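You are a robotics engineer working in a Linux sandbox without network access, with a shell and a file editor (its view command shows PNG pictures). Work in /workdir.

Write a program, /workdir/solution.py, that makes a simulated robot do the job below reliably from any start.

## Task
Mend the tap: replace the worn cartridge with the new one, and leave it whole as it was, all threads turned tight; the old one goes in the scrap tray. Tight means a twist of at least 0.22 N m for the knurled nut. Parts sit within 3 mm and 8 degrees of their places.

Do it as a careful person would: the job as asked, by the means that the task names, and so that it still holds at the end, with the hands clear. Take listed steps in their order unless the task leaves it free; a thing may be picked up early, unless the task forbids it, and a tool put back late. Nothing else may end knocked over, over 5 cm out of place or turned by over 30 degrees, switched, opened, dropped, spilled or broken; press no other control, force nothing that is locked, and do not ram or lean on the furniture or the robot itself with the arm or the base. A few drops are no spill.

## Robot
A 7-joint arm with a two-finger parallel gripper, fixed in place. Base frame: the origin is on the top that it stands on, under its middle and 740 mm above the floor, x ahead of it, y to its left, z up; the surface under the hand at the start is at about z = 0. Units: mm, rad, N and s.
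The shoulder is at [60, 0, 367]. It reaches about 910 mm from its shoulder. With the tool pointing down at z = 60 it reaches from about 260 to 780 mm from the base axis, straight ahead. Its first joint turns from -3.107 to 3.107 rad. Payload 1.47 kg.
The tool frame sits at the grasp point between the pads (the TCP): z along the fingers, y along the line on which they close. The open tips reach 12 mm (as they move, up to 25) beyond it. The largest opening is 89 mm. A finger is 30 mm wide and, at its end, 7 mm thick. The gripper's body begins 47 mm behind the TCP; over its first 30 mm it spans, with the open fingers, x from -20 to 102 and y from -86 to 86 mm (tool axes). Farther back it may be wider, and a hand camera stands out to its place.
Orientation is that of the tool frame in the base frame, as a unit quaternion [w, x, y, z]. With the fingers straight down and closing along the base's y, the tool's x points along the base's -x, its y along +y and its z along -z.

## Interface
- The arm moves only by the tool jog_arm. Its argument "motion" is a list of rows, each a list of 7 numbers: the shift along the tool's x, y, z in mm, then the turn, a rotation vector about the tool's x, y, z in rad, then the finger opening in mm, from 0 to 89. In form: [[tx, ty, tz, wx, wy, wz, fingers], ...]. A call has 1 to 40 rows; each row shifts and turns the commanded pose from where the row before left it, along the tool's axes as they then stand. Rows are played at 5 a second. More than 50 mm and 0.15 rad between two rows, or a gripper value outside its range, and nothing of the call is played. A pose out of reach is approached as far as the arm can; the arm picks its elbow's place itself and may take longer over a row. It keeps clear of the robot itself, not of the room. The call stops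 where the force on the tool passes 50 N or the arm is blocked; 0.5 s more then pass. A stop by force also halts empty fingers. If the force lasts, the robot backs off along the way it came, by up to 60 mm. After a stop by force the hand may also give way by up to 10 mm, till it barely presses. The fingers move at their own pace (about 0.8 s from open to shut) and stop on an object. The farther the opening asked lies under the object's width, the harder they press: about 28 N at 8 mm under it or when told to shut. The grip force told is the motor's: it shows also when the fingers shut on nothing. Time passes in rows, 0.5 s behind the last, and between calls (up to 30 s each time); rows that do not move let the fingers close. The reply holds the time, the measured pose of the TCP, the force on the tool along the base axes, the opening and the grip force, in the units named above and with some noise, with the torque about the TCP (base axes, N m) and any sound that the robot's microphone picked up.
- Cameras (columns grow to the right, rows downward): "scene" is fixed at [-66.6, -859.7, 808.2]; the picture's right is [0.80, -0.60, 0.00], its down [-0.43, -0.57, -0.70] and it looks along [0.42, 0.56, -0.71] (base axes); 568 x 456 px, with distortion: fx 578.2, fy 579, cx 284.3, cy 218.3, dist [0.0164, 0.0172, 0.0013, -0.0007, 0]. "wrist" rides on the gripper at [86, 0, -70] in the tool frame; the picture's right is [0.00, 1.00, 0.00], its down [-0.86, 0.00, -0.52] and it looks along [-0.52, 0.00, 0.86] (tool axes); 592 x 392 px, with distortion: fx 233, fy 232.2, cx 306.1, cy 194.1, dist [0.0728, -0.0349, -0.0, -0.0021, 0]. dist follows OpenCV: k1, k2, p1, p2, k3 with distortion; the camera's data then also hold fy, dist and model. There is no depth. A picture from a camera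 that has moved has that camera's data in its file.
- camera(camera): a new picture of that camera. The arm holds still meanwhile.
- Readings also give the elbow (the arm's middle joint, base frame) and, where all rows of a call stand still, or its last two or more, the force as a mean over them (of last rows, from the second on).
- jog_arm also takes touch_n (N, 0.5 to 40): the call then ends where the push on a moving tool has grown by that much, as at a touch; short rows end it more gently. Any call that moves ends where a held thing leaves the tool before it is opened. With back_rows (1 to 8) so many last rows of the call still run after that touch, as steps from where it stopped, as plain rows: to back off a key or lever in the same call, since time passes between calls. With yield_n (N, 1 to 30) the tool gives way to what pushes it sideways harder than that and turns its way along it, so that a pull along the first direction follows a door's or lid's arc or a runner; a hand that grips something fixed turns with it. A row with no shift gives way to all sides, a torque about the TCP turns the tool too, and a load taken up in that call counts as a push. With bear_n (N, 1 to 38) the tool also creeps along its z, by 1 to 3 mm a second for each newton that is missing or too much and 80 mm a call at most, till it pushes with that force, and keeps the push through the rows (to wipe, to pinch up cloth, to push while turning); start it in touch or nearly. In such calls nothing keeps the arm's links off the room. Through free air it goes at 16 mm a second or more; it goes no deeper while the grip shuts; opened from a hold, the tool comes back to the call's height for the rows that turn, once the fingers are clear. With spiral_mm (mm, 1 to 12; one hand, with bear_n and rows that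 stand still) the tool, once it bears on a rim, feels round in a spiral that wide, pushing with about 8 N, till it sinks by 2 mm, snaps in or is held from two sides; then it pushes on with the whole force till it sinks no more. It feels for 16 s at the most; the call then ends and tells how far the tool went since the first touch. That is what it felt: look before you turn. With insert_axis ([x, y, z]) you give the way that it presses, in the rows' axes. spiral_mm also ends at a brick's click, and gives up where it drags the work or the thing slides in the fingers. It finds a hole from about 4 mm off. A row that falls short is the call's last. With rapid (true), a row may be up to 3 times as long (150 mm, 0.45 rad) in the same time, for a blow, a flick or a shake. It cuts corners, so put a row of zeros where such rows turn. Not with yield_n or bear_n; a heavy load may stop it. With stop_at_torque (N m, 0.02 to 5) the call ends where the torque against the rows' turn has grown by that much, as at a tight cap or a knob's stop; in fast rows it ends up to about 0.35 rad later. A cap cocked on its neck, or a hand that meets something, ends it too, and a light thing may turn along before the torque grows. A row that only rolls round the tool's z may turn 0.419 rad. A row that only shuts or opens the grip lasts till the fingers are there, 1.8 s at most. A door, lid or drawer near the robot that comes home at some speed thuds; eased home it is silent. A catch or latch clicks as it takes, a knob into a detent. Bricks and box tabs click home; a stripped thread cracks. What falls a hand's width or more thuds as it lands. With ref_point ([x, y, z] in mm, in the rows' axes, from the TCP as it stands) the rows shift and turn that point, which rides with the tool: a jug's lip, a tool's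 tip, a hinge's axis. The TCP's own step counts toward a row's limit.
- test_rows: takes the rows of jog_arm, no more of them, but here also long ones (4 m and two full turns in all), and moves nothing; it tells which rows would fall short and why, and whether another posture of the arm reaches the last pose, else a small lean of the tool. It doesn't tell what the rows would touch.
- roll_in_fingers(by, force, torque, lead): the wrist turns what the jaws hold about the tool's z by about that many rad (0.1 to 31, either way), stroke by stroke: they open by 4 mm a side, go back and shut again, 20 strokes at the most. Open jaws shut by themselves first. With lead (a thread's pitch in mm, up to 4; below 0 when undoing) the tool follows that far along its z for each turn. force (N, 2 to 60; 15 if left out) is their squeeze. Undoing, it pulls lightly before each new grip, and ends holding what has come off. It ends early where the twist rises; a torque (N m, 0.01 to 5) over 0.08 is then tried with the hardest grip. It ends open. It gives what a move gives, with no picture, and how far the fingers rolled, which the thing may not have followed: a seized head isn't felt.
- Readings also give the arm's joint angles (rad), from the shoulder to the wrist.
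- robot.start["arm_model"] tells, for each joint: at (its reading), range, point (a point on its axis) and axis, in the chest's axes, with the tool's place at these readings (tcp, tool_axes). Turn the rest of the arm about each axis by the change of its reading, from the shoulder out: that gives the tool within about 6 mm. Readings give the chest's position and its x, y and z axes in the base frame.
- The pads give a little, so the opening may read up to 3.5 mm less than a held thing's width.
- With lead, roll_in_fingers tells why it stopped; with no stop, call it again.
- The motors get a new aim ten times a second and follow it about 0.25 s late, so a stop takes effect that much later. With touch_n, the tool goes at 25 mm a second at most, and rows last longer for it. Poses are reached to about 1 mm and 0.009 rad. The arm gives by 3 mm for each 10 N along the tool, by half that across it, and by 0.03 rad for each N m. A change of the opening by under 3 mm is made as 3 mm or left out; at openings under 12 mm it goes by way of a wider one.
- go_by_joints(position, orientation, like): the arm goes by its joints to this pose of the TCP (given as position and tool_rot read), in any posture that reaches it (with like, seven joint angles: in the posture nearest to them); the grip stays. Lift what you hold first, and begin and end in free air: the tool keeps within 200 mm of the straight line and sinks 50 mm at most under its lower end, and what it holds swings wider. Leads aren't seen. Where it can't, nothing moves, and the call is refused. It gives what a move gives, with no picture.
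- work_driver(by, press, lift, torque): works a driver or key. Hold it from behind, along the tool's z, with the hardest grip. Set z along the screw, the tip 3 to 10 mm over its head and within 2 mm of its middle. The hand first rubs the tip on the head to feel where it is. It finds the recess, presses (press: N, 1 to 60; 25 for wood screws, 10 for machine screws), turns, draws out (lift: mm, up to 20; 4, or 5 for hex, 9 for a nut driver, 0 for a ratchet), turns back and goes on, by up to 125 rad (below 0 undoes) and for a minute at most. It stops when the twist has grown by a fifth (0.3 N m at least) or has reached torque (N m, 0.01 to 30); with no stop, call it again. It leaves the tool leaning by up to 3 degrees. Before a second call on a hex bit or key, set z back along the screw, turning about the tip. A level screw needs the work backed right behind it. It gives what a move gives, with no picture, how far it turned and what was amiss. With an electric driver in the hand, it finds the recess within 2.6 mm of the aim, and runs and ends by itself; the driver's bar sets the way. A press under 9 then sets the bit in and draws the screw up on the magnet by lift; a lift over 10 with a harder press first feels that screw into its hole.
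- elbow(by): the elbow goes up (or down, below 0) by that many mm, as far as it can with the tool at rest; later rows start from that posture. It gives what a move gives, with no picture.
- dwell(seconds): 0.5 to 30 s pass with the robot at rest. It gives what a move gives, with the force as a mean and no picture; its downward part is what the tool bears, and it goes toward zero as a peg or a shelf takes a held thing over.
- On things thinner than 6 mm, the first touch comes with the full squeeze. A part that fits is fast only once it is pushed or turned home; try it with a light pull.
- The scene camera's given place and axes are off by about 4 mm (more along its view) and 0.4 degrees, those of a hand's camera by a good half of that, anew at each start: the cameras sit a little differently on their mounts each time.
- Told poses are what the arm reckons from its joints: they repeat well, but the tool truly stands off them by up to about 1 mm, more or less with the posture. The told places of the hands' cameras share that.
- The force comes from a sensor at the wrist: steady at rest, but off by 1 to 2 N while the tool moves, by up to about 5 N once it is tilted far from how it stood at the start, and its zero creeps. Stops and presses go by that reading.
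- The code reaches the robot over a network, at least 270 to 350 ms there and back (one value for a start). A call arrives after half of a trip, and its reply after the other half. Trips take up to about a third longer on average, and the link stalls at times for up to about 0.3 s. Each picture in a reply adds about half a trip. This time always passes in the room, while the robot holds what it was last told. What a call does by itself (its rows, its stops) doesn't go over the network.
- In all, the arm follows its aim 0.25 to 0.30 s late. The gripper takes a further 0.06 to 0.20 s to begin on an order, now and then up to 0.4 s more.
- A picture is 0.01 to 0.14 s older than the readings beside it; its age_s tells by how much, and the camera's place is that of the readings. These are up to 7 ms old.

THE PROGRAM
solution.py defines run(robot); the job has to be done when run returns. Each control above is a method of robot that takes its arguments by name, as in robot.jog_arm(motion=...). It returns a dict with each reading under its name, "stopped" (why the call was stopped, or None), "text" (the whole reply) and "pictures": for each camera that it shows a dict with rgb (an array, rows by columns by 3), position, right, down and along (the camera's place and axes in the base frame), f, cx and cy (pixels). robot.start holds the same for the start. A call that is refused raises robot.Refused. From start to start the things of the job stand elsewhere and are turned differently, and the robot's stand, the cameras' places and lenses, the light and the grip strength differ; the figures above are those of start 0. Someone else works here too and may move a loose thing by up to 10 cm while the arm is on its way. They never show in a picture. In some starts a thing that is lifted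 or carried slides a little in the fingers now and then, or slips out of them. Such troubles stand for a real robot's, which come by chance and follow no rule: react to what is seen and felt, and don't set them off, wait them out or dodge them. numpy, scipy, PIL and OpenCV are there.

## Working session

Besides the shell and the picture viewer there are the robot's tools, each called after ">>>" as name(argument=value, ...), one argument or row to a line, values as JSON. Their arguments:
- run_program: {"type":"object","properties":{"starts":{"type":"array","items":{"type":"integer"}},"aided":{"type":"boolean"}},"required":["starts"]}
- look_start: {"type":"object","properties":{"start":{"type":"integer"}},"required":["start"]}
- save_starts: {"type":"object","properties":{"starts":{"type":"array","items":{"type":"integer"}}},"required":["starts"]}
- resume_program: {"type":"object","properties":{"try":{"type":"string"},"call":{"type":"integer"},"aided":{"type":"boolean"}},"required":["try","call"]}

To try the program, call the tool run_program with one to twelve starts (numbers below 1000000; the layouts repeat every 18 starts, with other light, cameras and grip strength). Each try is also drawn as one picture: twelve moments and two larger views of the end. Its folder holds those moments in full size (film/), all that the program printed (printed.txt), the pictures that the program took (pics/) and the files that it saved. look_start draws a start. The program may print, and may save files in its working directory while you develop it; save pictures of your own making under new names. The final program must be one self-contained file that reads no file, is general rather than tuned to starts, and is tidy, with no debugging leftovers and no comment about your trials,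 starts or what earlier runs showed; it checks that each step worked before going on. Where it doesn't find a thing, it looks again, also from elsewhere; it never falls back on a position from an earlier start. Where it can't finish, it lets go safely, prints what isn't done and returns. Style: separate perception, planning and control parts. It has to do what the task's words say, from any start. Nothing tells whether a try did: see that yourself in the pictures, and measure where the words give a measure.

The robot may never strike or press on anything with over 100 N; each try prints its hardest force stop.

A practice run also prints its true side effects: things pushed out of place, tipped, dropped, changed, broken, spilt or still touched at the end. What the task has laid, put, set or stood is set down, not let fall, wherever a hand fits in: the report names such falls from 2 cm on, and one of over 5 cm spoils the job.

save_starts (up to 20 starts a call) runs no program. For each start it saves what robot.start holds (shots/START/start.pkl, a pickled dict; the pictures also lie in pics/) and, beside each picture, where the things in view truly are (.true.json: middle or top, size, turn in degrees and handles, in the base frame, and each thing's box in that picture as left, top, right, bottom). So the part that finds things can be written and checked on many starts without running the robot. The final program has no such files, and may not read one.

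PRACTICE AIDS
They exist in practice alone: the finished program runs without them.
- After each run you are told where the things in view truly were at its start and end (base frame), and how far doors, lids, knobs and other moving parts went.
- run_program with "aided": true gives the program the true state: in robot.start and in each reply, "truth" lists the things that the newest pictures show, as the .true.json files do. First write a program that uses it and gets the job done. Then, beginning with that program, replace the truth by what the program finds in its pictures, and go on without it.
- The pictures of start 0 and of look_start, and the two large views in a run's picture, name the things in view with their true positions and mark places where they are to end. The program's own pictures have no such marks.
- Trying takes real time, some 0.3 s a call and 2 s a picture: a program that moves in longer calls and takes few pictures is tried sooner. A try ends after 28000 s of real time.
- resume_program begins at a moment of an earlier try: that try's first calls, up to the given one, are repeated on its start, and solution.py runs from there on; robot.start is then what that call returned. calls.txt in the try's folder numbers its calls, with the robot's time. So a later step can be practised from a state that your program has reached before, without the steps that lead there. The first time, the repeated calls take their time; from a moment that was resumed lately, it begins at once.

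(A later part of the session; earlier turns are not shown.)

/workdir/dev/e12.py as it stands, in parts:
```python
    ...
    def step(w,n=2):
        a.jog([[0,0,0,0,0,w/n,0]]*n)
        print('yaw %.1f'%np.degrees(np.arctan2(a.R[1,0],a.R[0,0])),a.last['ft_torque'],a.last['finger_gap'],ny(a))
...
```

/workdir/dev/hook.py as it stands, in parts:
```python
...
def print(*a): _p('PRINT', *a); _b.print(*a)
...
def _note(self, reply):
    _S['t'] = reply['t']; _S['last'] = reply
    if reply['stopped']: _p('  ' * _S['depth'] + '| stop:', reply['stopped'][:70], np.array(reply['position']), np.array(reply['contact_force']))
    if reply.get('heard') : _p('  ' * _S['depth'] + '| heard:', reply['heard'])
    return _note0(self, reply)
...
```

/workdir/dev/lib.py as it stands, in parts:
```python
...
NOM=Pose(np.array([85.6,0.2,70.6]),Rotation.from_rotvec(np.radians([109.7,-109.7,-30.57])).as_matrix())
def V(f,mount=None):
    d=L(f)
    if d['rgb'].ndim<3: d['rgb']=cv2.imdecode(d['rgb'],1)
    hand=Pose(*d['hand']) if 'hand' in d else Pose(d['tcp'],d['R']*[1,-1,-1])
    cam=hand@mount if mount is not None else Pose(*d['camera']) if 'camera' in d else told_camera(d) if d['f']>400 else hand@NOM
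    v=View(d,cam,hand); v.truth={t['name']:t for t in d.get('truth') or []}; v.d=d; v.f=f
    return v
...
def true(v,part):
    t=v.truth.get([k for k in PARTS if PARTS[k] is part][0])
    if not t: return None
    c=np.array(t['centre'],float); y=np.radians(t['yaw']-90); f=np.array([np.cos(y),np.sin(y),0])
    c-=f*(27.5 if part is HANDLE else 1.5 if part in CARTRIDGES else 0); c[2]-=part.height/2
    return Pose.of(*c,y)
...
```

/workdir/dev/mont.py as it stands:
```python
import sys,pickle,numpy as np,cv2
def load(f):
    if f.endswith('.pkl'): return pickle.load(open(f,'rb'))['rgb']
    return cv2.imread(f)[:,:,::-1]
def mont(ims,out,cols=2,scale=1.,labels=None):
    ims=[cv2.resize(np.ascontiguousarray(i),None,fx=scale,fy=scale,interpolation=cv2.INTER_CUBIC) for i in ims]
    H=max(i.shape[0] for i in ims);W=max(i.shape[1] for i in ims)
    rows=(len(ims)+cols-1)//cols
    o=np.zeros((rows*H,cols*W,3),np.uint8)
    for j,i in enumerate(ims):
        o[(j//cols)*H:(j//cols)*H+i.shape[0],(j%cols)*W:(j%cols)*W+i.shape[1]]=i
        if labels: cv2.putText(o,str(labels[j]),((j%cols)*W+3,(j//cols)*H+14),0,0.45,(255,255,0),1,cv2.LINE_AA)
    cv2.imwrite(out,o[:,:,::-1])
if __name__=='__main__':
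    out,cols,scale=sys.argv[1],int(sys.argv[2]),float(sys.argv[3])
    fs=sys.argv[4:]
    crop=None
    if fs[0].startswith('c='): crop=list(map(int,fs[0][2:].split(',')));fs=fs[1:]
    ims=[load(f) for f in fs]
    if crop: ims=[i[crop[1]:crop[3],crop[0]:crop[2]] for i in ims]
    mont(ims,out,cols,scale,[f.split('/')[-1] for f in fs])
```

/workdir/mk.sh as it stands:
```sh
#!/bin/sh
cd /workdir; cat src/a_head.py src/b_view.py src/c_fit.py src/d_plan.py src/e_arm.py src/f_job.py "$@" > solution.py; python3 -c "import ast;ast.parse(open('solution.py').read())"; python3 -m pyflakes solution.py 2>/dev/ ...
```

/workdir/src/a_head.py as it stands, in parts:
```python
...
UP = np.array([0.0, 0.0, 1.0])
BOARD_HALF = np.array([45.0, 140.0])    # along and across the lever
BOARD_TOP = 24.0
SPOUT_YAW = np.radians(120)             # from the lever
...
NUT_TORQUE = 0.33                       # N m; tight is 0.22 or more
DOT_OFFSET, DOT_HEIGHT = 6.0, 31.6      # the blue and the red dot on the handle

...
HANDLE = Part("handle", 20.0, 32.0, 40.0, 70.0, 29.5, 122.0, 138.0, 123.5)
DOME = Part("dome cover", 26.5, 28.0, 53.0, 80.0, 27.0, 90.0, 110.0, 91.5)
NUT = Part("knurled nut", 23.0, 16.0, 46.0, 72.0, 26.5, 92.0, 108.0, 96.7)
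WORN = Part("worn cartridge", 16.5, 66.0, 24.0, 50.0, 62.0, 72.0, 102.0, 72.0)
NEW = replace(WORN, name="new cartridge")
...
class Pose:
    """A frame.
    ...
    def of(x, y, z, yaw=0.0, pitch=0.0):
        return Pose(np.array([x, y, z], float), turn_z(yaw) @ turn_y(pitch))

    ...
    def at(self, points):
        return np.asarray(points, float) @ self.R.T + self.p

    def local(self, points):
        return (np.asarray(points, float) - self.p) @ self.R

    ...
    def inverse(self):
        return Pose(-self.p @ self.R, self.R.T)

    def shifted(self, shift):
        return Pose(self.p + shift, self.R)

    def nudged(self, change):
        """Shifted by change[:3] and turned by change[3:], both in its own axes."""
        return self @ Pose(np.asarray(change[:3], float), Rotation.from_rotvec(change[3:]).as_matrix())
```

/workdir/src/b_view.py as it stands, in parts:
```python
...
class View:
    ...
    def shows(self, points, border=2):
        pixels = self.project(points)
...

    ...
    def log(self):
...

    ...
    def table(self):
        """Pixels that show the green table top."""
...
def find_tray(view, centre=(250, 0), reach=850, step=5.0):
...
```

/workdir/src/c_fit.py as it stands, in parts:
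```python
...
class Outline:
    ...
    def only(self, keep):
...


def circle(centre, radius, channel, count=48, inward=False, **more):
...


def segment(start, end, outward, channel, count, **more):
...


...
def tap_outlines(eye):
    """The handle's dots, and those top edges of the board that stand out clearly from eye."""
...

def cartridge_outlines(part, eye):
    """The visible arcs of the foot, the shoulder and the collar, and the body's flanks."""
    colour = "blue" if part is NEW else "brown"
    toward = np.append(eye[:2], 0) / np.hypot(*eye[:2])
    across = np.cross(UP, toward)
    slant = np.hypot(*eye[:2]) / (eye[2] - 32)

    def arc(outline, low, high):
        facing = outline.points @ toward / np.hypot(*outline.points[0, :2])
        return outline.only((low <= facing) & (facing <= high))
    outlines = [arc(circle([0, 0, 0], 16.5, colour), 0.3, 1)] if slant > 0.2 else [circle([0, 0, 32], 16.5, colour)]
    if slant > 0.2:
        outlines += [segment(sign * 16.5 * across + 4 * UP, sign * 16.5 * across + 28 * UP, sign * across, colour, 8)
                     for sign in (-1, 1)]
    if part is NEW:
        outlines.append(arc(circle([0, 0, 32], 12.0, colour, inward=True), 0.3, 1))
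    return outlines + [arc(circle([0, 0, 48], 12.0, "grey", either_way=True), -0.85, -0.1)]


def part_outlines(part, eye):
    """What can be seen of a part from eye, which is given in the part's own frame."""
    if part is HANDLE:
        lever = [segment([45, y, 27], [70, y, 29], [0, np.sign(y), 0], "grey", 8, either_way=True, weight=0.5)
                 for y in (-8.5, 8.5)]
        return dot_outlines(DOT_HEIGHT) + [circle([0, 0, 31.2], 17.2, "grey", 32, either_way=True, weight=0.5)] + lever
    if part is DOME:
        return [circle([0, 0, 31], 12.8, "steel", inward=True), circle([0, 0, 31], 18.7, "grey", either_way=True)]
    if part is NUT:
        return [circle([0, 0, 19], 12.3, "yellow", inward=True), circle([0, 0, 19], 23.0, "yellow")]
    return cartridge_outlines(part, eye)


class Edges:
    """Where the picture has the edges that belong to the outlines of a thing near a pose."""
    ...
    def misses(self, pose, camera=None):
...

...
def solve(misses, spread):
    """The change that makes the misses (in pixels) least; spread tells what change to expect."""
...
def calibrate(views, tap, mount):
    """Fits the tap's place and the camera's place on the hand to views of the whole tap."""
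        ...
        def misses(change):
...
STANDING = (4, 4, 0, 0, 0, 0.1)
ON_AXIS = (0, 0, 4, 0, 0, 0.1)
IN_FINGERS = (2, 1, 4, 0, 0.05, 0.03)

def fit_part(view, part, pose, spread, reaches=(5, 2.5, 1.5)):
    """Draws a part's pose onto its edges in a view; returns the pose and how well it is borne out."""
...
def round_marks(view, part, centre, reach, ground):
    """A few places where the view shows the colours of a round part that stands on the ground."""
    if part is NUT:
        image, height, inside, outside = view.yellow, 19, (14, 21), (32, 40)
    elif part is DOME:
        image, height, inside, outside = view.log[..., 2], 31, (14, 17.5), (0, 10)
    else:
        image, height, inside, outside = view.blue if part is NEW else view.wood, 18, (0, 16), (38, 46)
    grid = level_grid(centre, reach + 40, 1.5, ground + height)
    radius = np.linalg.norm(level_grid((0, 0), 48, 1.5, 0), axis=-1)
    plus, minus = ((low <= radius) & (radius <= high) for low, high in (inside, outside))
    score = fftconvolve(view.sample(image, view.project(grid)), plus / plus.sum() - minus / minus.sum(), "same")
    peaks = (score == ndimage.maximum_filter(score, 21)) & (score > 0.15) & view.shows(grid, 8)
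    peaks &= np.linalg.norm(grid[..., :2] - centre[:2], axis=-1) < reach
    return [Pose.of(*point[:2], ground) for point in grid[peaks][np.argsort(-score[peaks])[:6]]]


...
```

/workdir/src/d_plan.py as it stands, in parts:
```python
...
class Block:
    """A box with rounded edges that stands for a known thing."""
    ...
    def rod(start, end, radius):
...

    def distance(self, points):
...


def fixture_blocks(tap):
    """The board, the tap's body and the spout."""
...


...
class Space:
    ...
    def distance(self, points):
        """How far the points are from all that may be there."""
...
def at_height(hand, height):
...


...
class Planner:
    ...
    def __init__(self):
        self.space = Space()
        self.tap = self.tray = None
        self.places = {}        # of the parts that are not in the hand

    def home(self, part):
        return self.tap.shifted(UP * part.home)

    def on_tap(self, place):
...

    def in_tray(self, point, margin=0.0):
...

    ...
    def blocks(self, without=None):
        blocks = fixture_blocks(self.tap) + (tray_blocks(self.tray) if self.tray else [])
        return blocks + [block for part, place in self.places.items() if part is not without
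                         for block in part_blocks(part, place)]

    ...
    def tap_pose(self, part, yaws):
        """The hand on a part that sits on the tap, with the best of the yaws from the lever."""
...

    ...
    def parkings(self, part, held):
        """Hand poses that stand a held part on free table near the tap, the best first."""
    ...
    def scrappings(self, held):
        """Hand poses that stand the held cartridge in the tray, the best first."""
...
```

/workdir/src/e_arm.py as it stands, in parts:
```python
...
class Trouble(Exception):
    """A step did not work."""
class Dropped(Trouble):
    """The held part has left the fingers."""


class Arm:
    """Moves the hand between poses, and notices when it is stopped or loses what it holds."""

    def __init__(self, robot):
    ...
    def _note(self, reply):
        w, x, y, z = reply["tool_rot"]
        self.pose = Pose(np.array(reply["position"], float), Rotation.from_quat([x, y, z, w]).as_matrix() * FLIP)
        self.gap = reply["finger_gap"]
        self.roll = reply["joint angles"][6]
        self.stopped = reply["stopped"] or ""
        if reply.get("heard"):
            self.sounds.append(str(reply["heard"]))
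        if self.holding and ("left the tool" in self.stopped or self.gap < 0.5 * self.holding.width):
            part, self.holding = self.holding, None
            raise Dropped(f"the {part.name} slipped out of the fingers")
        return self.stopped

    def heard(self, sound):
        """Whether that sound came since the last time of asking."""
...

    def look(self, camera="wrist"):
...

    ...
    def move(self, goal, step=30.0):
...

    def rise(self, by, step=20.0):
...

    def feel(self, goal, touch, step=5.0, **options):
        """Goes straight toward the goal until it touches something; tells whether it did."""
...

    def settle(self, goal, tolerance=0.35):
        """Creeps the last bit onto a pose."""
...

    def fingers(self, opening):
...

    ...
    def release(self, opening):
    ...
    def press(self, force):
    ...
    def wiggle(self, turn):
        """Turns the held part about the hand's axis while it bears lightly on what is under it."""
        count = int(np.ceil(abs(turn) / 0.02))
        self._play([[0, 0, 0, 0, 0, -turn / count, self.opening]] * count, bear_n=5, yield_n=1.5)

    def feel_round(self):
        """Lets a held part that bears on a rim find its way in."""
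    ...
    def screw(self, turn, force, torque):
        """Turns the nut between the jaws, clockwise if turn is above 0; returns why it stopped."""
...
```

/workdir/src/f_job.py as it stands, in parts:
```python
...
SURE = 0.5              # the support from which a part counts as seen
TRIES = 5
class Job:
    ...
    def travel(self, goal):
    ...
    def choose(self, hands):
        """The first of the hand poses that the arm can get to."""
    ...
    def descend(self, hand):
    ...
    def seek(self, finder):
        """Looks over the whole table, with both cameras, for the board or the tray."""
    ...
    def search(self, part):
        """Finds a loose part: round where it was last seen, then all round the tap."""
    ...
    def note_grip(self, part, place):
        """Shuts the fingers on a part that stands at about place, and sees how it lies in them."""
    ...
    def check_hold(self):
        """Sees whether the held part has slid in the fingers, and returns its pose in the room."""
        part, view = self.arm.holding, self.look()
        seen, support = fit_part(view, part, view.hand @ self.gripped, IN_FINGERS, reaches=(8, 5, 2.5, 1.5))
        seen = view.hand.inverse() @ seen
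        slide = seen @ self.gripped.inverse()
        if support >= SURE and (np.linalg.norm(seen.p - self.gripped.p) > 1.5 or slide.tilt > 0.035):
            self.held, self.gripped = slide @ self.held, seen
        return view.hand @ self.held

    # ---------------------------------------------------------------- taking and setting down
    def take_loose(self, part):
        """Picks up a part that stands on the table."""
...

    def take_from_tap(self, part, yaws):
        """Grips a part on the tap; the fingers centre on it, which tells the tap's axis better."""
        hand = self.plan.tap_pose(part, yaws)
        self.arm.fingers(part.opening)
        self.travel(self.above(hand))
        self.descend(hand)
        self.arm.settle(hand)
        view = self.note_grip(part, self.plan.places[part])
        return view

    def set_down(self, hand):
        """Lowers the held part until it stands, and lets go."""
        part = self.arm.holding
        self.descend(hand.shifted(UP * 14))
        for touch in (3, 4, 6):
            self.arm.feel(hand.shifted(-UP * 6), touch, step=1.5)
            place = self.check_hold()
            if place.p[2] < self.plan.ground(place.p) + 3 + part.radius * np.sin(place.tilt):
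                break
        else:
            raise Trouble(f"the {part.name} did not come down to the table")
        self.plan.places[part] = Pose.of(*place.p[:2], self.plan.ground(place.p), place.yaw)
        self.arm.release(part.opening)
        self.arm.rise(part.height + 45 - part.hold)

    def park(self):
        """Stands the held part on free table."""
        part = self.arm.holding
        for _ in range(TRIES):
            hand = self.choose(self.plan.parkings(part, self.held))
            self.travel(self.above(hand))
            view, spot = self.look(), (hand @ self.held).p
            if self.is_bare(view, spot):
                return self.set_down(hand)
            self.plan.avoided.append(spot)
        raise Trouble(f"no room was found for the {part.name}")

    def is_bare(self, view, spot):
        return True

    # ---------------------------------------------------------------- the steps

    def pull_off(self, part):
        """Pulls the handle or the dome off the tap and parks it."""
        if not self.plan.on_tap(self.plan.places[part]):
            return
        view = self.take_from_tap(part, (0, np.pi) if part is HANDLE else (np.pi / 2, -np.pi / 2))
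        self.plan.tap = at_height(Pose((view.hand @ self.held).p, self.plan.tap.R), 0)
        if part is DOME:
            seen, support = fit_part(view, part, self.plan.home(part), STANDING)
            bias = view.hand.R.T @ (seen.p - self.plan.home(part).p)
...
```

```bash
cd /workdir; cat > dev/t11.py <<'E'
exec(open('dev/lib.py').read())
vs=[V(f) for f in sorted(glob.glob('runs/02[3-9]_*/[0-9]*.pkl')) if 'survey' not in f]
def geo(part,r,h,ch,lo=-1,hi=1,**k):
    data=[]
    for v in vs:
        p=true(v,part)
        if p is None or v.d['holding']==part.name and p.p[2] not in (0,part.home) or p.p[2] not in (0,part.home) or not v.shows(p.at([0,0,h]),20): continue
        if np.linalg.norm(v.camera.p-p.p)>300: continue
        e=p.local(v.camera.p); tw=e[:2]/np.hypot(*e[:2]); data.append((v,p,tw))
    for reach in (4,2.5,1.5,1.5):
        E=[]
        for v,p,tw in data:
            o=circle([0,0,h],r,ch,**k); f=o.points[:,:2]@tw/r; e=Edges(v,p,[o.only((f>=lo)&(f<=hi))],reach)
            if (e.weights>0).mean()>0.5: E.append((e,p,e.points.copy()))
        def mis(c):
            out=[]
            for i,(e,p,pts) in enumerate(E):
                e.points=pts*[1+c[0]/r,1+c[0]/r,1]+[0,0,c[1]]; out.append(e.weights*e.misses(p.shifted([*c[2+2*i:4+2*i],0]))*0.5)
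            return np.concatenate(out)
        c=solve(mis,[2,2]+[0.5]*(2*len(E))); r+=c[0]; h+=c[1]
    m=mis(c)*2
    print(part.name,ch,k,(lo,hi),'r %.2f h %.2f'%(r,h),'n',len(E),'of',len(data),'res %.2f'%np.median(np.abs(m[m!=0])),'xy %.2f'%c[2:].std())
geo(NUT,12.3,19,'yellow',inward=True); geo(NUT,23,19,'yellow'); geo(NUT,23,19,'yellow',0.1,1); geo(NUT,23,19,'yellow',-1,-0.1)
geo(DOME,12.8,31,'steel',inward=True); geo(DOME,18.7,31,'grey',either_way=True); geo(DOME,26.5,20,'grey',0.3,1,either_way=True)
geo(HANDLE,17.2,31.2,'grey',either_way=True)
geo(NEW,16.5,0,'blue',0.3,1); geo(NEW,12,32,'blue',0.3,1,inward=True); geo(NEW,12,48,'grey',-0.85,-0.1,either_way=True)
E
time python3 dev/t11.py
```

```text
knurled nut yellow {'inward': True} (-1, 1) r 12.31 h 19.44 n 34 of 77 res 0.20 xy 0.36
knurled nut yellow {} (-1, 1) r 23.89 h 18.88 n 31 of 77 res 0.13 xy 0.33
knurled nut yellow {} (0.1, 1) r 23.94 h 18.87 n 33 of 77 res 0.13 xy 0.27
knurled nut yellow {} (-1, -0.1) r 23.64 h 19.44 n 32 of 77 res 0.08 xy 0.25
dome cover steel {'inward': True} (-1, 1) r 12.86 h 31.55 n 24 of 63 res 0.20 xy 0.46
dome cover grey {'either_way': True} (-1, 1) r 18.67 h 31.43 n 30 of 63 res 0.22 xy 0.48
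dome cover grey {'either_way': True} (0.3, 1) r 26.86 h 23.23 n 40 of 66 res 0.21 xy 0.32
handle grey {'either_way': True} (-1, 1) r 17.01 h 31.51 n 23 of 51 res 0.30 xy 0.37
new cartridge blue {} (0.3, 1) r 16.51 h 3.69 n 20 of 49 res 0.13 xy 0.21
new cartridge blue {'inward': True} (0.3, 1) r 12.32 h 35.19 n 16 of 44 res 0.13 xy 0.25
new cartridge grey {'either_way': True} (-0.85, -0.1) r 11.73 h 48.31 n 25 of 42 res 0.24 xy 0.28
real	1m32.566s
user	1m32.122s
sys	0m0.371s
```

```bash
cd /workdir; cat > dev/t12.py <<'E'
exec(open('dev/lib.py').read())
DOT_HEIGHT=28.2
R=[]
for d in sorted(glob.glob('runs/020_start*')):
    vs=[V(f) for f in sorted(glob.glob(d+'/00*.pkl'))]
    tr=vs[4].truth['dome cover']; b=Pose.of(*tr['centre'][:2],0,np.radians(tr['yaw']-90))
    vs=[vs[i] for i in (0,1,2,3,4,5,7)]
    tap,mount,sup=calibrate(vs,b,NOM)
    g=np.zeros(5)
    for it in range(2):
        E=[Edges(v,tap,tap_outlines(tap.local(v.camera.p)),2.5) for v in vs]; P=[e.points.copy() for e in E]
        def mis(c):
            out=[]
            for e,p in zip(E,P):
                q=p.copy(); bd=p[:,2]<100
                q[bd,0]+=np.sign(p[bd,0])*(np.abs(p[bd,0])>44.9)*c[9]; q[bd,1]+=np.sign(p[bd,1])*(np.abs(p[bd,1])>139.9)*c[10]; q[bd,2]+=c[11]; q[~bd,1]+=np.sign(p[~bd,1])*c[12]
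                e.points=q; out.append(e.weights*e.misses(tap@Pose.of(*c[:2],0,c[2]),e.view.hand@mount.nudged(c[3:9])))
            return np.concatenate(out)
        c=solve(mis,[10,10,.05,3,3,5,.006,.006,.006,2,2,5,.5]); tap=tap@Pose.of(*c[:2],0,c[2]); mount=mount.nudged(c[3:9])
        for v in vs: v.camera=v.hand@mount
    r=np.r_[b.local(tap.p)[:2],mount.p-NOM.p,c[9:]]; R.append(r); print(d[-7:],r,round(sup,2))
print(np.mean(R,0),np.std(R,0))
E
time python3 dev/t12.py
```

```text
_start0 [-0.03  0.04 -3.15  0.95 -3.97 -0.23 -0.13 -3.52  0.02] 0.47
_start1 [-0.85  0.03  0.18  0.81 -1.14 -0.3   0.15 -2.79  0.08] 0.61
start11 [-1.02  0.89  0.56  0.14 -0.68 -0.64 -0.66 -2.77  0.01] 0.59
start12 [ 0.11 -0.03 -2.29 -2.01 -3.87 -0.65 -0.9  -2.44 -0.07] 0.57
start15 [-1.08  0.49  5.06  1.91  5.4  -0.5  -0.57 -2.42  0.02] 0.43
start16 [ 0.28 -0.51  0.13 -2.63 -1.87 -0.52 -0.59 -2.48  0.02] 0.5
_start2 [ 0.62  0.38  0.68  1.28  4.22 -0.34 -0.53 -2.68 -0.02] 0.46
_start3 [-0.35 -0.85 -1.28 -1.01  0.55 -0.17  0.   -2.87  0.03] 0.55
_start6 [ 0.13 -0.23  3.12 -1.9   0.11 -0.23 -0.42 -2.13  0.01] 0.61
_start7 [ 0.09 -0.38 -2.66 -1.1  -7.09 -0.05  0.15 -3.29  0.  ] 0.53
_start8 [ 0.18  0.33 -3.62 -0.94 -4.02 -0.38 -0.43 -2.6   0.01] 0.4
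_start9 [ 0.66  0.31  0.34 -0.61  3.84 -0.3  -0.58 -2.33  0.05] 0.55
[-0.11  0.04 -0.24 -0.43 -0.71 -0.36 -0.38 -2.69  0.01] [0.57 0.46 2.46 1.38 3.63 0.18 0.32 0.38 0.03]
real	0m8.455s
user	0m8.538s
sys	0m0.080s
```

```bash
cd /workdir; for s in 8 10; do grep -A32 "^  scrap" runs/023_start$s/log.txt | cut -c1-170 | grep -v "^  File\|^    \^\|~~\|Traceback" | head -26; done; grep -h "held\|stop: it\|the twist" runs/023_*/log.txt | cut -c1-120 | head -40; grep -B3 -A8 "unscrew" runs/023_start14/log.txt | head -24 | cut -c1-150
```

```text
  scrap t=274
    take_from_tap t=274 worn cartridge 
      travel t=276 [549.7 274.8 194. ] y30 p-0 r-0.0
      note_grip t=288 worn cartridge [549.7 274.7  72. ] y-90 p-0 r2.1
        | #17 fit worn cartridge sup 0.20 moved [ 1.   0.5 -0. ] tilt 0.0 err [ 0.7 -0.2 -0. ] 0deg tilt 0
        | #17 fit worn cartridge sup 0.31 moved [-0.5 -0.3 -0.8] tilt 1.0 err [-0.8 -1.  -0.8] 0deg tilt 0
        held [  0.1  -0.2 -61.8] y-120 p-0 r-1.0 gap 23.8
    choose t=295 
      -> [303.3 307.1  65.8] y-90 p0 r2.5
    travel t=295 [303.3 307.1 180. ] y-90 p0 r2.5
    set_down t=302 [303.3 307.1  65.8] y-90 p0 r2.5
      | stop: stopped in row 21: the force on the tool changed by as much as was ask [303.4 307.2  84.2] [ 0.  -0.7  0.7]
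      RAISED Trouble something is in the hand's way
    RAISED Trouble something is in the hand's way
  RAISED Trouble something is in the hand's way
    try: _run0(robot)
    Job(robot).run()
    r = fn(self, *a, **k)
    self.scrap()
    r = fn(self, *a, **k)
    return self.set_down(hand)
  scrap t=286
    take_from_tap t=286 worn cartridge 
      travel t=288 [441.1 -17.1 194. ] y0 p-0 r-0.0
      note_grip t=302 worn cartridge [441.5 -17.4  72. ] y135 p-0 r-2.4
        | #17 fit worn cartridge sup 0.33 moved [ 0.1 -0.  -0. ] tilt 0.0 err [-0.5  0.2  0. ] 0deg tilt 0
        | #17 fit worn cartridge sup 0.33 moved [ 0.4 -0.1  0.2] tilt 0.1 err [-0.2  0.   0.2] 0deg tilt 0
        held [  0.2  -0.2 -62.4] y135 p0 r0.8 gap 24.0
    choose t=309 
      -> [614.8 239.9  66.4] y90 p0 r-1.2
    travel t=309 [614.8 239.9 180. ] y90 p0 r-1.2
    set_down t=316 [614.8 239.9  66.4] y90 p0 r-1.2
      | stop: stopped in row 9: the force on the tool changed by as much as was aske [615.6 239.8  72.1] [ 0.  -0.4  0.1]
      check_hold t=324
        | #19 fit worn cartridge sup 0.22 moved [-0.2 -0.9 -5.4] tilt 1.0 err [-0.3 -0.3  0.6] 11deg tilt 0
        -> [616.  240.    9.7] y-135 p0 r2.8
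      | stop: stopped in row 4: the force on the tool changed by as much as was aske [616.3 240.   71.8] [-0.3 -0.9  0.2]
      check_hold t=326
        | #20 fit worn cartridge sup 0.16 moved [-0.2  2.1 -3.9] tilt 0.9 err [-0.1  2.7  1.7] 11deg tilt 0
        -> [616.2 240.    9.4] y-135 p-0 r2.8
      | stop: stopped in row 5: the force on the tool changed by as much as was aske [616.  240.4  71.8] [-0.1 -0.9  0.4]
      check_hold t=329
        | #21 fit worn cartridge sup 0.18 moved [-0.2  2.7 -3.6] tilt 1.2 err [-0.1  3.7  2.1] 11deg tilt 0
        -> [616.2 240.5   9.4] y-135 p0 r2.8
      RAISED Trouble the worn cartridge did not come down to the table
    RAISED Trouble the worn cartridge did not come down to the table
  RAISED Trouble the worn cartridge did not come down to the table
        held [  0.   -0.2 -29.8] y180 p0 r0.0 gap 39.6
        held [ -0.2   0.2 -27.3] y90 p-0 r1.6 gap 52.5
    | stop: it has come off its thread and is still held [442.  -17.2 127. ] [ 0.1 -0.3 -0.7]
      held [  0.8   0.5 -25.3] y-25 p0 r-2.7 gap 45.9
        held [  0.2  -0.2 -62.4] y135 p0 r0.8 gap 24.0
        held [ -0.1   0.1 -29.7] y180 p-0 r-0.0 gap 39.4
        held [  0.5   0.  -27.8] y90 p-0 r1.6 gap 52.4
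    | stop: it has come off its thread and is still held [442.5 -17.2 128. ] [ 0.3 -0.4 -0.5]
      held [  0.1  -0.4 -26.1] y-25 p-0 r-2.7 gap 45.9
        | stop: stopped in row 13: the held thing left the tool; the commanded pose is [ 522.9 -178.6  188.7] [ 0.5 -0.4
        held [ -0.4   0.1 -29.4] y-0 p0 r3.1 gap 39.7
        held [  0.7  -0.  -26.9] y90 p0 r1.6 gap 52.5
    | stop: it has come off its thread and is still held [441.2 264.5 128.9] [ 0.   0.2 -0.2]
      held [ -0.3   0.1 -26.3] y-96 p0 r-1.5 gap 46.4
        held [  0.6   0.2 -62.1] y-15 p-0 r-2.9 gap 23.7
          held [  0.   -0.3 -62.1] y0 p0 r-3.1 gap 24.0
          held [ -0.1   0.2 -26.3] y-105 p0 r-1.3 gap 46.7
    | stop: the twist at the wrist rose to the torque asked for [441.8 265.1 118.4] [-0.5  0.   0.3]
        held [ -0.1   0.1 -29.1] y-180 p-0 r-0.0 gap 39.7
        held [ -0.2  -0.2 -27.5] y90 p0 r1.6 gap 52.4
    | stop: it has come off its thread and is still held [407.4  17.8 127.7] [ 0.2  0.  -1.2]
      held [ -0.7  -0.1 -25.2] y-25 p1 r-2.7 gap 45.9
        held [  0.3  -0.  -62.3] y135 p0 r0.8 gap 23.9
          held [  0.5  -0.5 -61.5] y120 p0 r1.0 gap 23.6
        held [ -0.3   0.1 -29.8] y-180 p0 r-0.0 gap 39.4
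        held [  0.4   0.2 -26.5] y-90 p0 r-1.6 gap 52.4
    | stop: it has come off its thread and is still held [ 325.2 -500.1  128.7] [-0.1  0.3 -0.4]
      held [  0.4  -0.2 -26.9] y50 p0 r2.3 gap 46.9
        held [  0.1  -0.1 -61.7] y-120 p-0 r-1.0 gap 23.5
          held [  0.2  -0.1 -62.7] y-135 p-0 r-0.8 gap 24.1
        held [  0.  -0. -30.] y180 p-0 r0.0 gap 39.8
        held [ -0.3   0.1 -27.4] y-90 p0 r-1.6 gap 52.3
    | stop: it has come off its thread and is still held [549.3 274.9 128.4] [-0.8 -0.4 -0.3]
      held [ -0.3  -0.1 -26.8] y49 p0 r2.3 gap 46.8
        held [  0.1  -0.2 -61.8] y-120 p-0 r-1.0 gap 23.8
        check_hold t=107
          | #12 fit dome cover sup 0.76 moved [-0.1 -0.  -0.1] tilt 0.5 err [1.3 0.5 0.8] -0deg tilt 0
          -> [422.1 161.5  -0.1] y90 p-0 r-1.1
  unscrew t=111
    travel t=112 [442.4 -17.5 180. ] y-0 p-0 r-0.0
    | stop: it has come off its thread and is still held [442.5 -17.2 128. ] [ 0.3 -0.4 -0.5]
    | #13 fit knurled nut sup 0.33 moved [0.  0.  0.4] tilt 0.0 err [ 1.4 -0.5 -0.1] -159deg tilt 2
    note_grip t=249 knurled nut [442.4 -17.5 101.9] y135 p0 r-2.4
      | #14 fit knurled nut sup 0.41 moved [-1.   0.6 -0. ] tilt 0.0 err [ 0.5  0.5 -0.1] -159deg tilt 2
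      | #14 fit knurled nut sup 0.55 moved [-2.5  0.9  1.7] tilt 0.1 err [-1.   0.8  1.6] -159deg tilt 2
      held [  0.1  -0.4 -26.1] y-25 p-0 r-2.7 gap 45.9
    lift_clear t=252
--
  File "solution.py", line 1349, in _w
    r = fn(self, *a, **k)
  File "solution.py", line 1278, in run
    self.unscrew()
    ~~~~~~~~~~~~^^
  File "solution.py", line 1349, in _w
    r = fn(self, *a, **k)
  File "solution.py", line 1181, in unscrew
    self.park()
    ~~~~~~~~~^^
  File "solution.py", line 1349, in _w
```

```bash
cd /workdir; python3 - <<'E'
s=open('src/a_head.py').read()
s=s.replace('np.array([45.0, 140.0])','np.array([44.6, 139.6])').replace('BOARD_TOP = 24.0','BOARD_TOP = 21.4').replace('6.0, 31.6 ','6.0, 28.2 ')
open('src/a_head.py','w').write(s)
s=open('src/c_fit.py').read()
s=s.replace('[0, 0, 31], 12.8','[0, 0, 28], 12.85').replace('circle([0, 0, 31], 18.7, "grey", either_way=True)]','circle([0, 0, 28], 18.7, "grey", either_way=True),\n                facing(circle([0, 0, 19.8], 26.8, "grey", either_way=True), eye, 0.4, 1)]')
s=s.replace('[0, 0, 19], 12.3','[0, 0, 16], 12.3').replace('[0, 0, 19], 23.0','[0, 0, 15.6], 23.8').replace('[0, 0, 31.2], 17.2','[0, 0, 28], 17.0')
s=s.replace('view.yellow, 19,','view.yellow, 16,').replace('view.log[..., 2], 31,','view.log[..., 2], 28,')
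old=s[s.index('def cartridge_outlines'):s.index('def part_outlines')]
new='''def facing(ring, eye, low, high):
    """The arc of a circle that faces eye by between low and high, as a cosine."""
    share = ring.points[:, :2] @ eye[:2] / np.hypot(*ring.points[0, :2]) / np.hypot(*eye[:2])
    return ring.only((low <= share) & (share <= high))


def cartridge_outlines(part, eye):
    """The visible edges of the body and the collar."""
    colour = "blue" if part is NEW else "brown"
    across = np.cross(UP, eye) / np.hypot(*eye[:2])
    if np.hypot(*eye[:2]) < 0.2 * eye[2]:
        outlines = [circle([0, 0, 32], 16.5, colour)]
    else:
        outlines = [segment(side * 16.5 + 4 * UP, side * 16.5 + 28 * UP, side, colour, 8) for side in (across, -across)]
        outlines += [facing(circle([0, 0, 0.2], 16.5, colour), eye, 0.3, 1),
                     facing(circle([0, 0, 44.9], 11.7, "grey", either_way=True), eye, -0.85, -0.1)]
    if part is NEW:
        outlines.append(facing(circle([0, 0, 31.8], 12.3, colour, inward=True), eye, 0.3, 1))
    return outlines


'''
s=s.replace(old,new)
s=s.replace('segment([45, y, 27], [70, y, 29]','segment([45, y, 24], [70, y, 26]')
open('src/c_fit.py','w').write(s)

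s=open('src/e_arm.py').read()
s=s.replace('''    """The held part has left the fingers."""
''','''    """The held part has left the fingers."""

    def __init__(self, part):
        super().__init__(f"the {part.name} slipped out of the fingers")
        self.part = part
''').replace('raise Dropped(f"the {part.name} slipped out of the fingers")','raise Dropped(part)')
s=s.replace("self.gap < 0.5 * self.holding.width","self.gap < 0.7 * self.holding.width")
s=s.replace("bear_n=5, yield_n=1.5)","bear_n=5, yield_n=1.5, stop_at_torque=0.3)")
open('src/e_arm.py','w').write(s)
s=open('dev/hook.py').read()
s=s.replace("np.array(reply['contact_force']))","np.array(reply['contact_force']), reply['finger_gap'])").replace("reply['stopped'][:70]","reply['stopped'].replace('the force on the tool changed by as much as was asked','TOUCH').split(';')[0][:70]")
open('dev/hook.py','w').write(s)

s=open('src/f_job.py').read()
old=s[s.index('    def set_down(self'):]
new='''    def set_down(self, hand):
        """Lowers the held part until it bears, and lets go; False if it meets something too soon."""
        part = self.arm.holding
        self.arm.feel(hand.shifted(UP * 20), touch=5)
        for _ in range(4):
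            height = self.arm.pose.p[2]
            if not self.arm.feel(hand.shifted(-UP * 10), touch=3.5, step=1.5) or height - self.arm.pose.p[2] < 1.5:
                break
        place, seen = self.check_hold()
        ground = self.plan.ground(place.p)
        if place.p[2] - ground - part.radius * np.sin(place.tilt) > (5 if seen else 22):
            self.arm.move(self.above(hand))
            return False
        self.plan.places[part] = Pose.of(*place.p[:2], ground, place.yaw)
        self.arm.release(part.opening)
        self.arm.rise(part.height + 45 - part.hold)
        return True

    def park(self):
        """Stands the held part on free table."""
        part = self.arm.holding
        for _ in range(TRIES):
            hand = self.choose(self.plan.parkings(part, self.held))
            spot = (hand @ self.held).p
            self.travel(self.above(hand))
            view = self.look()
            self.plan.tray = find_tray(view, spot, 250, 3.0) or self.plan.tray
            for other, place in list(self.plan.places.items()):
                if not self.plan.on_tap(place) and np.linalg.norm(place.p - spot) < 200:
                    self.spot(other, [view], place.p, 120)
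            if min(block.distance(spot) for block in self.plan.blocks()) < part.radius + 25:
                continue
            if self.set_down(hand):
                return
            self.plan.strangers.append(Block.rod(spot, spot + 20 * UP, 30.0))
        raise Trouble(f"no room was found for the {part.name}")

    def recover(self, trouble):
        """Gets the hand free and learns where the part that it had is now."""
        if isinstance(trouble, Dropped):
            self.arm.fingers(trouble.part.opening)
            self.retrieve(trouble.part)
        elif self.arm.holding:
            self.lift_clear()
            self.park()
        else:
            self.arm.fingers(max(self.arm.opening, self.arm.gap + 15) if self.arm.gap < 70 else self.arm.opening)
            self.arm.rise(max(200 - self.arm.pose.p[2], 10))

    def retrieve(self, part):
        """Finds a part that has fallen from the hand, on the tap or on the table."""
        hand = self.arm.pose
        self.arm.rise(max(190 - hand.p[2], 10))
        off_axis = np.hypot(*(hand.p - self.plan.tap.p)[:2])
        self.plan.places[part] = at_height(hand, 0)
        view = self.look()
        if off_axis < 40:
            fits = [fit_part(view, part, self.plan.tap.shifted(UP * height), ASKEW, reaches=(8, 5, 2.5, 1.5))
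                    for height in (part.rest, part.entry, part.entry + 12)]
            place, support = max(fits, key=lambda fit: fit[1])
            if support >= SURE and self.plan.on_tap(place):
                self.plan.places[part] = at_height(self.plan.tap, place.p[2])
                return
        if self.spot(part, [view], hand.p, 200):
            return
        if off_axis < 10 and part is WORN:
            self.plan.places[part] = self.plan.home(part)
        else:
            self.search(part)

    def attempt(self, step, *parts):
        """Does a step, and does it again after each mishap."""
        trouble = None
        for _ in range(TRIES):
            try:
                if trouble:
                    self.recover(trouble)
                return step(*parts)
            except Trouble as error:
                trouble = error
                print(f"Mishap: {trouble}.")
        raise trouble

    # ---------------------------------------------------------------- the steps

    def is_on_tap(self, part):
        return part in self.plan.places and self.plan.on_tap(self.plan.places[part])

    def pull_off(self, part):
        """Pulls the handle or the dome off the tap and parks it."""
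        if not self.is_on_tap(part):
            return
        fast = self.plan.places[part].p[2] == part.home
        view = self.take_from_tap(part, (0, np.pi) if part is HANDLE else (np.pi / 2, -np.pi / 2))
        if fast:
            self.plan.tap = at_height(Pose((view.hand @ self.held).p, self.plan.tap.R), 0)
        if fast and part is DOME:
            seen, support = fit_part(view, part, self.plan.home(part), STANDING)
            bias = view.hand.R.T @ (seen.p - self.plan.home(part).p)
            if support >= SURE and np.linalg.norm(bias) < 3:
                self.arm.mount = self.arm.mount.shifted(-bias)
                self.gripped = self.gripped.shifted(-bias)
        self.arm.rise(18, step=1.5)
        self.lift_clear()
        self.park()

    def lift_clear(self):
        self.arm.rise(max(150 - (self.arm.pose @ self.held).p[2], 5), step=5.0)

    def unscrew(self):
        """Turns the nut off the tap and parks it."""
        if not self.is_on_tap(NUT):
            return
        self.reach_round(NUT, self.plan.YAWS)
        self.arm.opening = 0.0
        for _ in range(8):
            if "come off" in self.arm.screw(-2 * np.pi, force=30, torque=1.0):
                break
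        else:
            raise Trouble("the nut does not come off")
        place, _ = fit_part(self.look(), NUT, at_height(self.plan.tap, self.arm.pose.p[2] - NUT.hold), ON_AXIS)
        self.note_grip(NUT, place)
        self.lift_clear()
        self.park()

    def scrap(self):
        """Takes the worn cartridge to the scrap tray."""
        if self.is_on_tap(WORN):
            self.take_from_tap(WORN, self.plan.YAWS)
            self.arm.rise(45, step=3.0)
        elif WORN in self.plan.places and self.plan.in_tray(self.plan.places[WORN].p):
            return
        else:
            self.take_loose(WORN)
        self.plan.tray = self.plan.tray or self.seek(find_tray)
        for _ in range(TRIES):
            hand = self.choose(self.plan.scrappings(self.held))
            self.travel(self.above(hand))
            self.plan.tray = find_tray(self.look(), self.plan.tray.p, 180, 2.0) or self.seek(find_tray)
            if self.plan.in_tray((hand @ self.held).p, margin=26) and self.set_down(hand):
                return
        raise Trouble("the worn cartridge could not be set down in the tray")

    def put_on(self, part):
        """Fetches a part and lowers it onto the tap; ends with the open fingers round it."""
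        if self.is_on_tap(part):
            if self.plan.places[part].p[2] < part.rest + 1.8:
                return self.reach_round(part, (0, np.pi))
            self.take_from_tap(part, (0, np.pi))
            self.lift_clear()
            self.park()
        self.take_loose(part)
        if self.held.tilt > 0.05:
            self.park()
            self.take_loose(part)
        if part in (NUT, DOME):
            yaw = self.plan.tap_pose(part, self.plan.YAWS).yaw + self.held.yaw
        else:
            yaw = self.plan.places.get(NEW, self.plan.tap).yaw

        def hand_for(height):
            return Pose.of(*self.plan.tap.p[:2], height, yaw) @ self.held.inverse()
        self.travel(hand_for(150))
        self.check_hold()
        if self.held.tilt > 0.05:
            raise Trouble(f"the {part.name} has tilted in the fingers")
        self.arm.settle(hand_for(150), tolerance=1.0)
        self.descend(hand_for(part.entry + 7))
        self.check_hold()
        self.arm.settle(hand_for(part.entry + 7))
        place = self.sink(part)
        self.plan.places[part] = Pose.of(*self.plan.tap.p[:2], part.rest, place.yaw)
        self.arm.release(part.opening)

    def sink(self, part):
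        """Lowers the held part until it rests on the tap, easing it in where it catches."""
        turns = [0.06, -0.12, 0.18, -0.24, 0.3, -0.36] if part in (HANDLE, NEW) else []
        rounds = 2
        while True:
            way = (self.arm.pose @ self.held).p[2] - part.rest + 4
            self.arm.feel(self.arm.pose.shifted(-UP * way), touch=9, step=1.0, yield_n=1.5)
            place, _ = self.check_hold()
            above = place.p[2] - part.rest
            if above < 1.8:
                return place
            if turns and (part is HANDLE or above < 10):
                self.arm.wiggle(turns.pop(0) * (1 if part is HANDLE else 1.6))
            elif rounds:
                rounds -= 1
                self.arm.feel_round()
            else:
                raise Trouble(f"the {part.name} does not go onto the tap")

    def height_on_tap(self, part):
        """How far above its home the picture shows a part on the tap."""
        place, support = fit_part(self.look(), part, at_height(self.plan.places[part], part.home), ON_AXIS,
                                  reaches=(8, 5, 2.5, 1.5))
        if support < SURE:
            raise Trouble(f"the {part.name} is not seen on the tap")
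        self.plan.places[part] = place
        return place.p[2] - part.home

    def fit_cartridge(self):
        self.put_on(NEW)
        self.arm.rise(50)

    def fit_nut(self):
        self.put_on(NUT)
        self.arm.settle(Pose.of(*self.plan.tap.at(UP * (NUT.rest + NUT.hold)), self.arm.pose.yaw))
        for _ in range(8):
            stop = self.arm.screw(2 * np.pi, force=20, torque=NUT_TORQUE)
            if stop:
                break
        self.arm.fingers(NUT.opening)
        if self.height_on_tap(NUT) > 1.2 or "rose to the torque" not in stop:
            raise Trouble("the nut is not tight")
        self.arm.rise(50)

    def press_on(self, part):
        """Puts the dome or the handle on and presses it home with the fingertips."""
        self.put_on(part)
        self.arm.rise(part.height + 38 - part.hold)
        self.arm.fingers(14 if part is HANDLE else 28)
        over = Pose.of(*self.plan.tap.at(UP * (part.rest + part.height + 32)), self.arm.pose.yaw)
        self.arm.heard("snap")
        for force in (24, 30, 36):
            self.arm.move(over)
            self.arm.settle(over, tolerance=0.7)
            self.arm.feel(over.shifted(-UP * 14), touch=3, step=1.5)
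            self.arm.press(force)
            self.arm.rise(20)
            if self.arm.heard("snap"):
                break
        self.arm.fingers(part.opening)
        if self.height_on_tap(part) > 0.9:
            raise Trouble(f"the {part.name} did not snap home")

    def run(self):
        self.attempt(self.survey)
        self.attempt(self.pull_off, HANDLE)
        self.attempt(self.pull_off, DOME)
        self.attempt(self.unscrew)
        self.attempt(self.scrap)
        self.attempt(self.fit_cartridge)
        self.attempt(self.fit_nut)
        self.attempt(self.press_on, DOME)
        self.attempt(self.press_on, HANDLE)
        self.arm.rise(80)


def run(robot):
    Job(robot).run()
'''
s=s.replace(old,new)
old=s[s.index('    def take_from_tap'):s.index('    def set_down(self')]
new='''    def reach_round(self, part, yaws):
        """Brings the open fingers down round a part on the tap."""
        hand = at_height(self.plan.tap_pose(part, yaws), self.plan.places[part].p[2] + part.hold)
        self.arm.fingers(part.opening)
        self.travel(self.above(hand))
        self.descend(hand)
        self.arm.settle(hand)

    def take_from_tap(self, part, yaws):
        self.reach_round(part, yaws)
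        return self.note_grip(part, self.plan.places[part])

'''
s=s.replace(old,new)
s=s.replace('''        if support >= SURE and (np.linalg''','''        sure = support >= SURE and part is not WORN
        if sure and (np.linalg''').replace("        return view.hand @ self.held\n","        return view.hand @ self.held, sure\n")
s=s.replace("and returns its pose in the room.","; returns its pose, and whether that was seen.").replace("fingers, ;","fingers;")
open('src/f_job.py','w').write(s)
s=open('src/c_fit.py').read()
s=s.replace("IN_FINGERS = (","ASKEW = (3, 3, 6, 0.1, 0.1, 0.2)\nIN_FINGERS = (")
open('src/c_fit.py','w').write(s)
s=open('src/d_plan.py').read()
s=s.replace("        self.places = {}        # of the parts that are not in the hand\n","        self.places = {}        # of the parts that are not in the hand\n        self.strangers = []     # blocks for unknown things that were felt\n")
s=s.replace("fixture_blocks(self.tap) + (tray","fixture_blocks(self.tap) + self.strangers + (tray")
open('src/d_plan.py','w').write(s)
E
./mk.sh dev/hook.py
```

```text
(no output)
```

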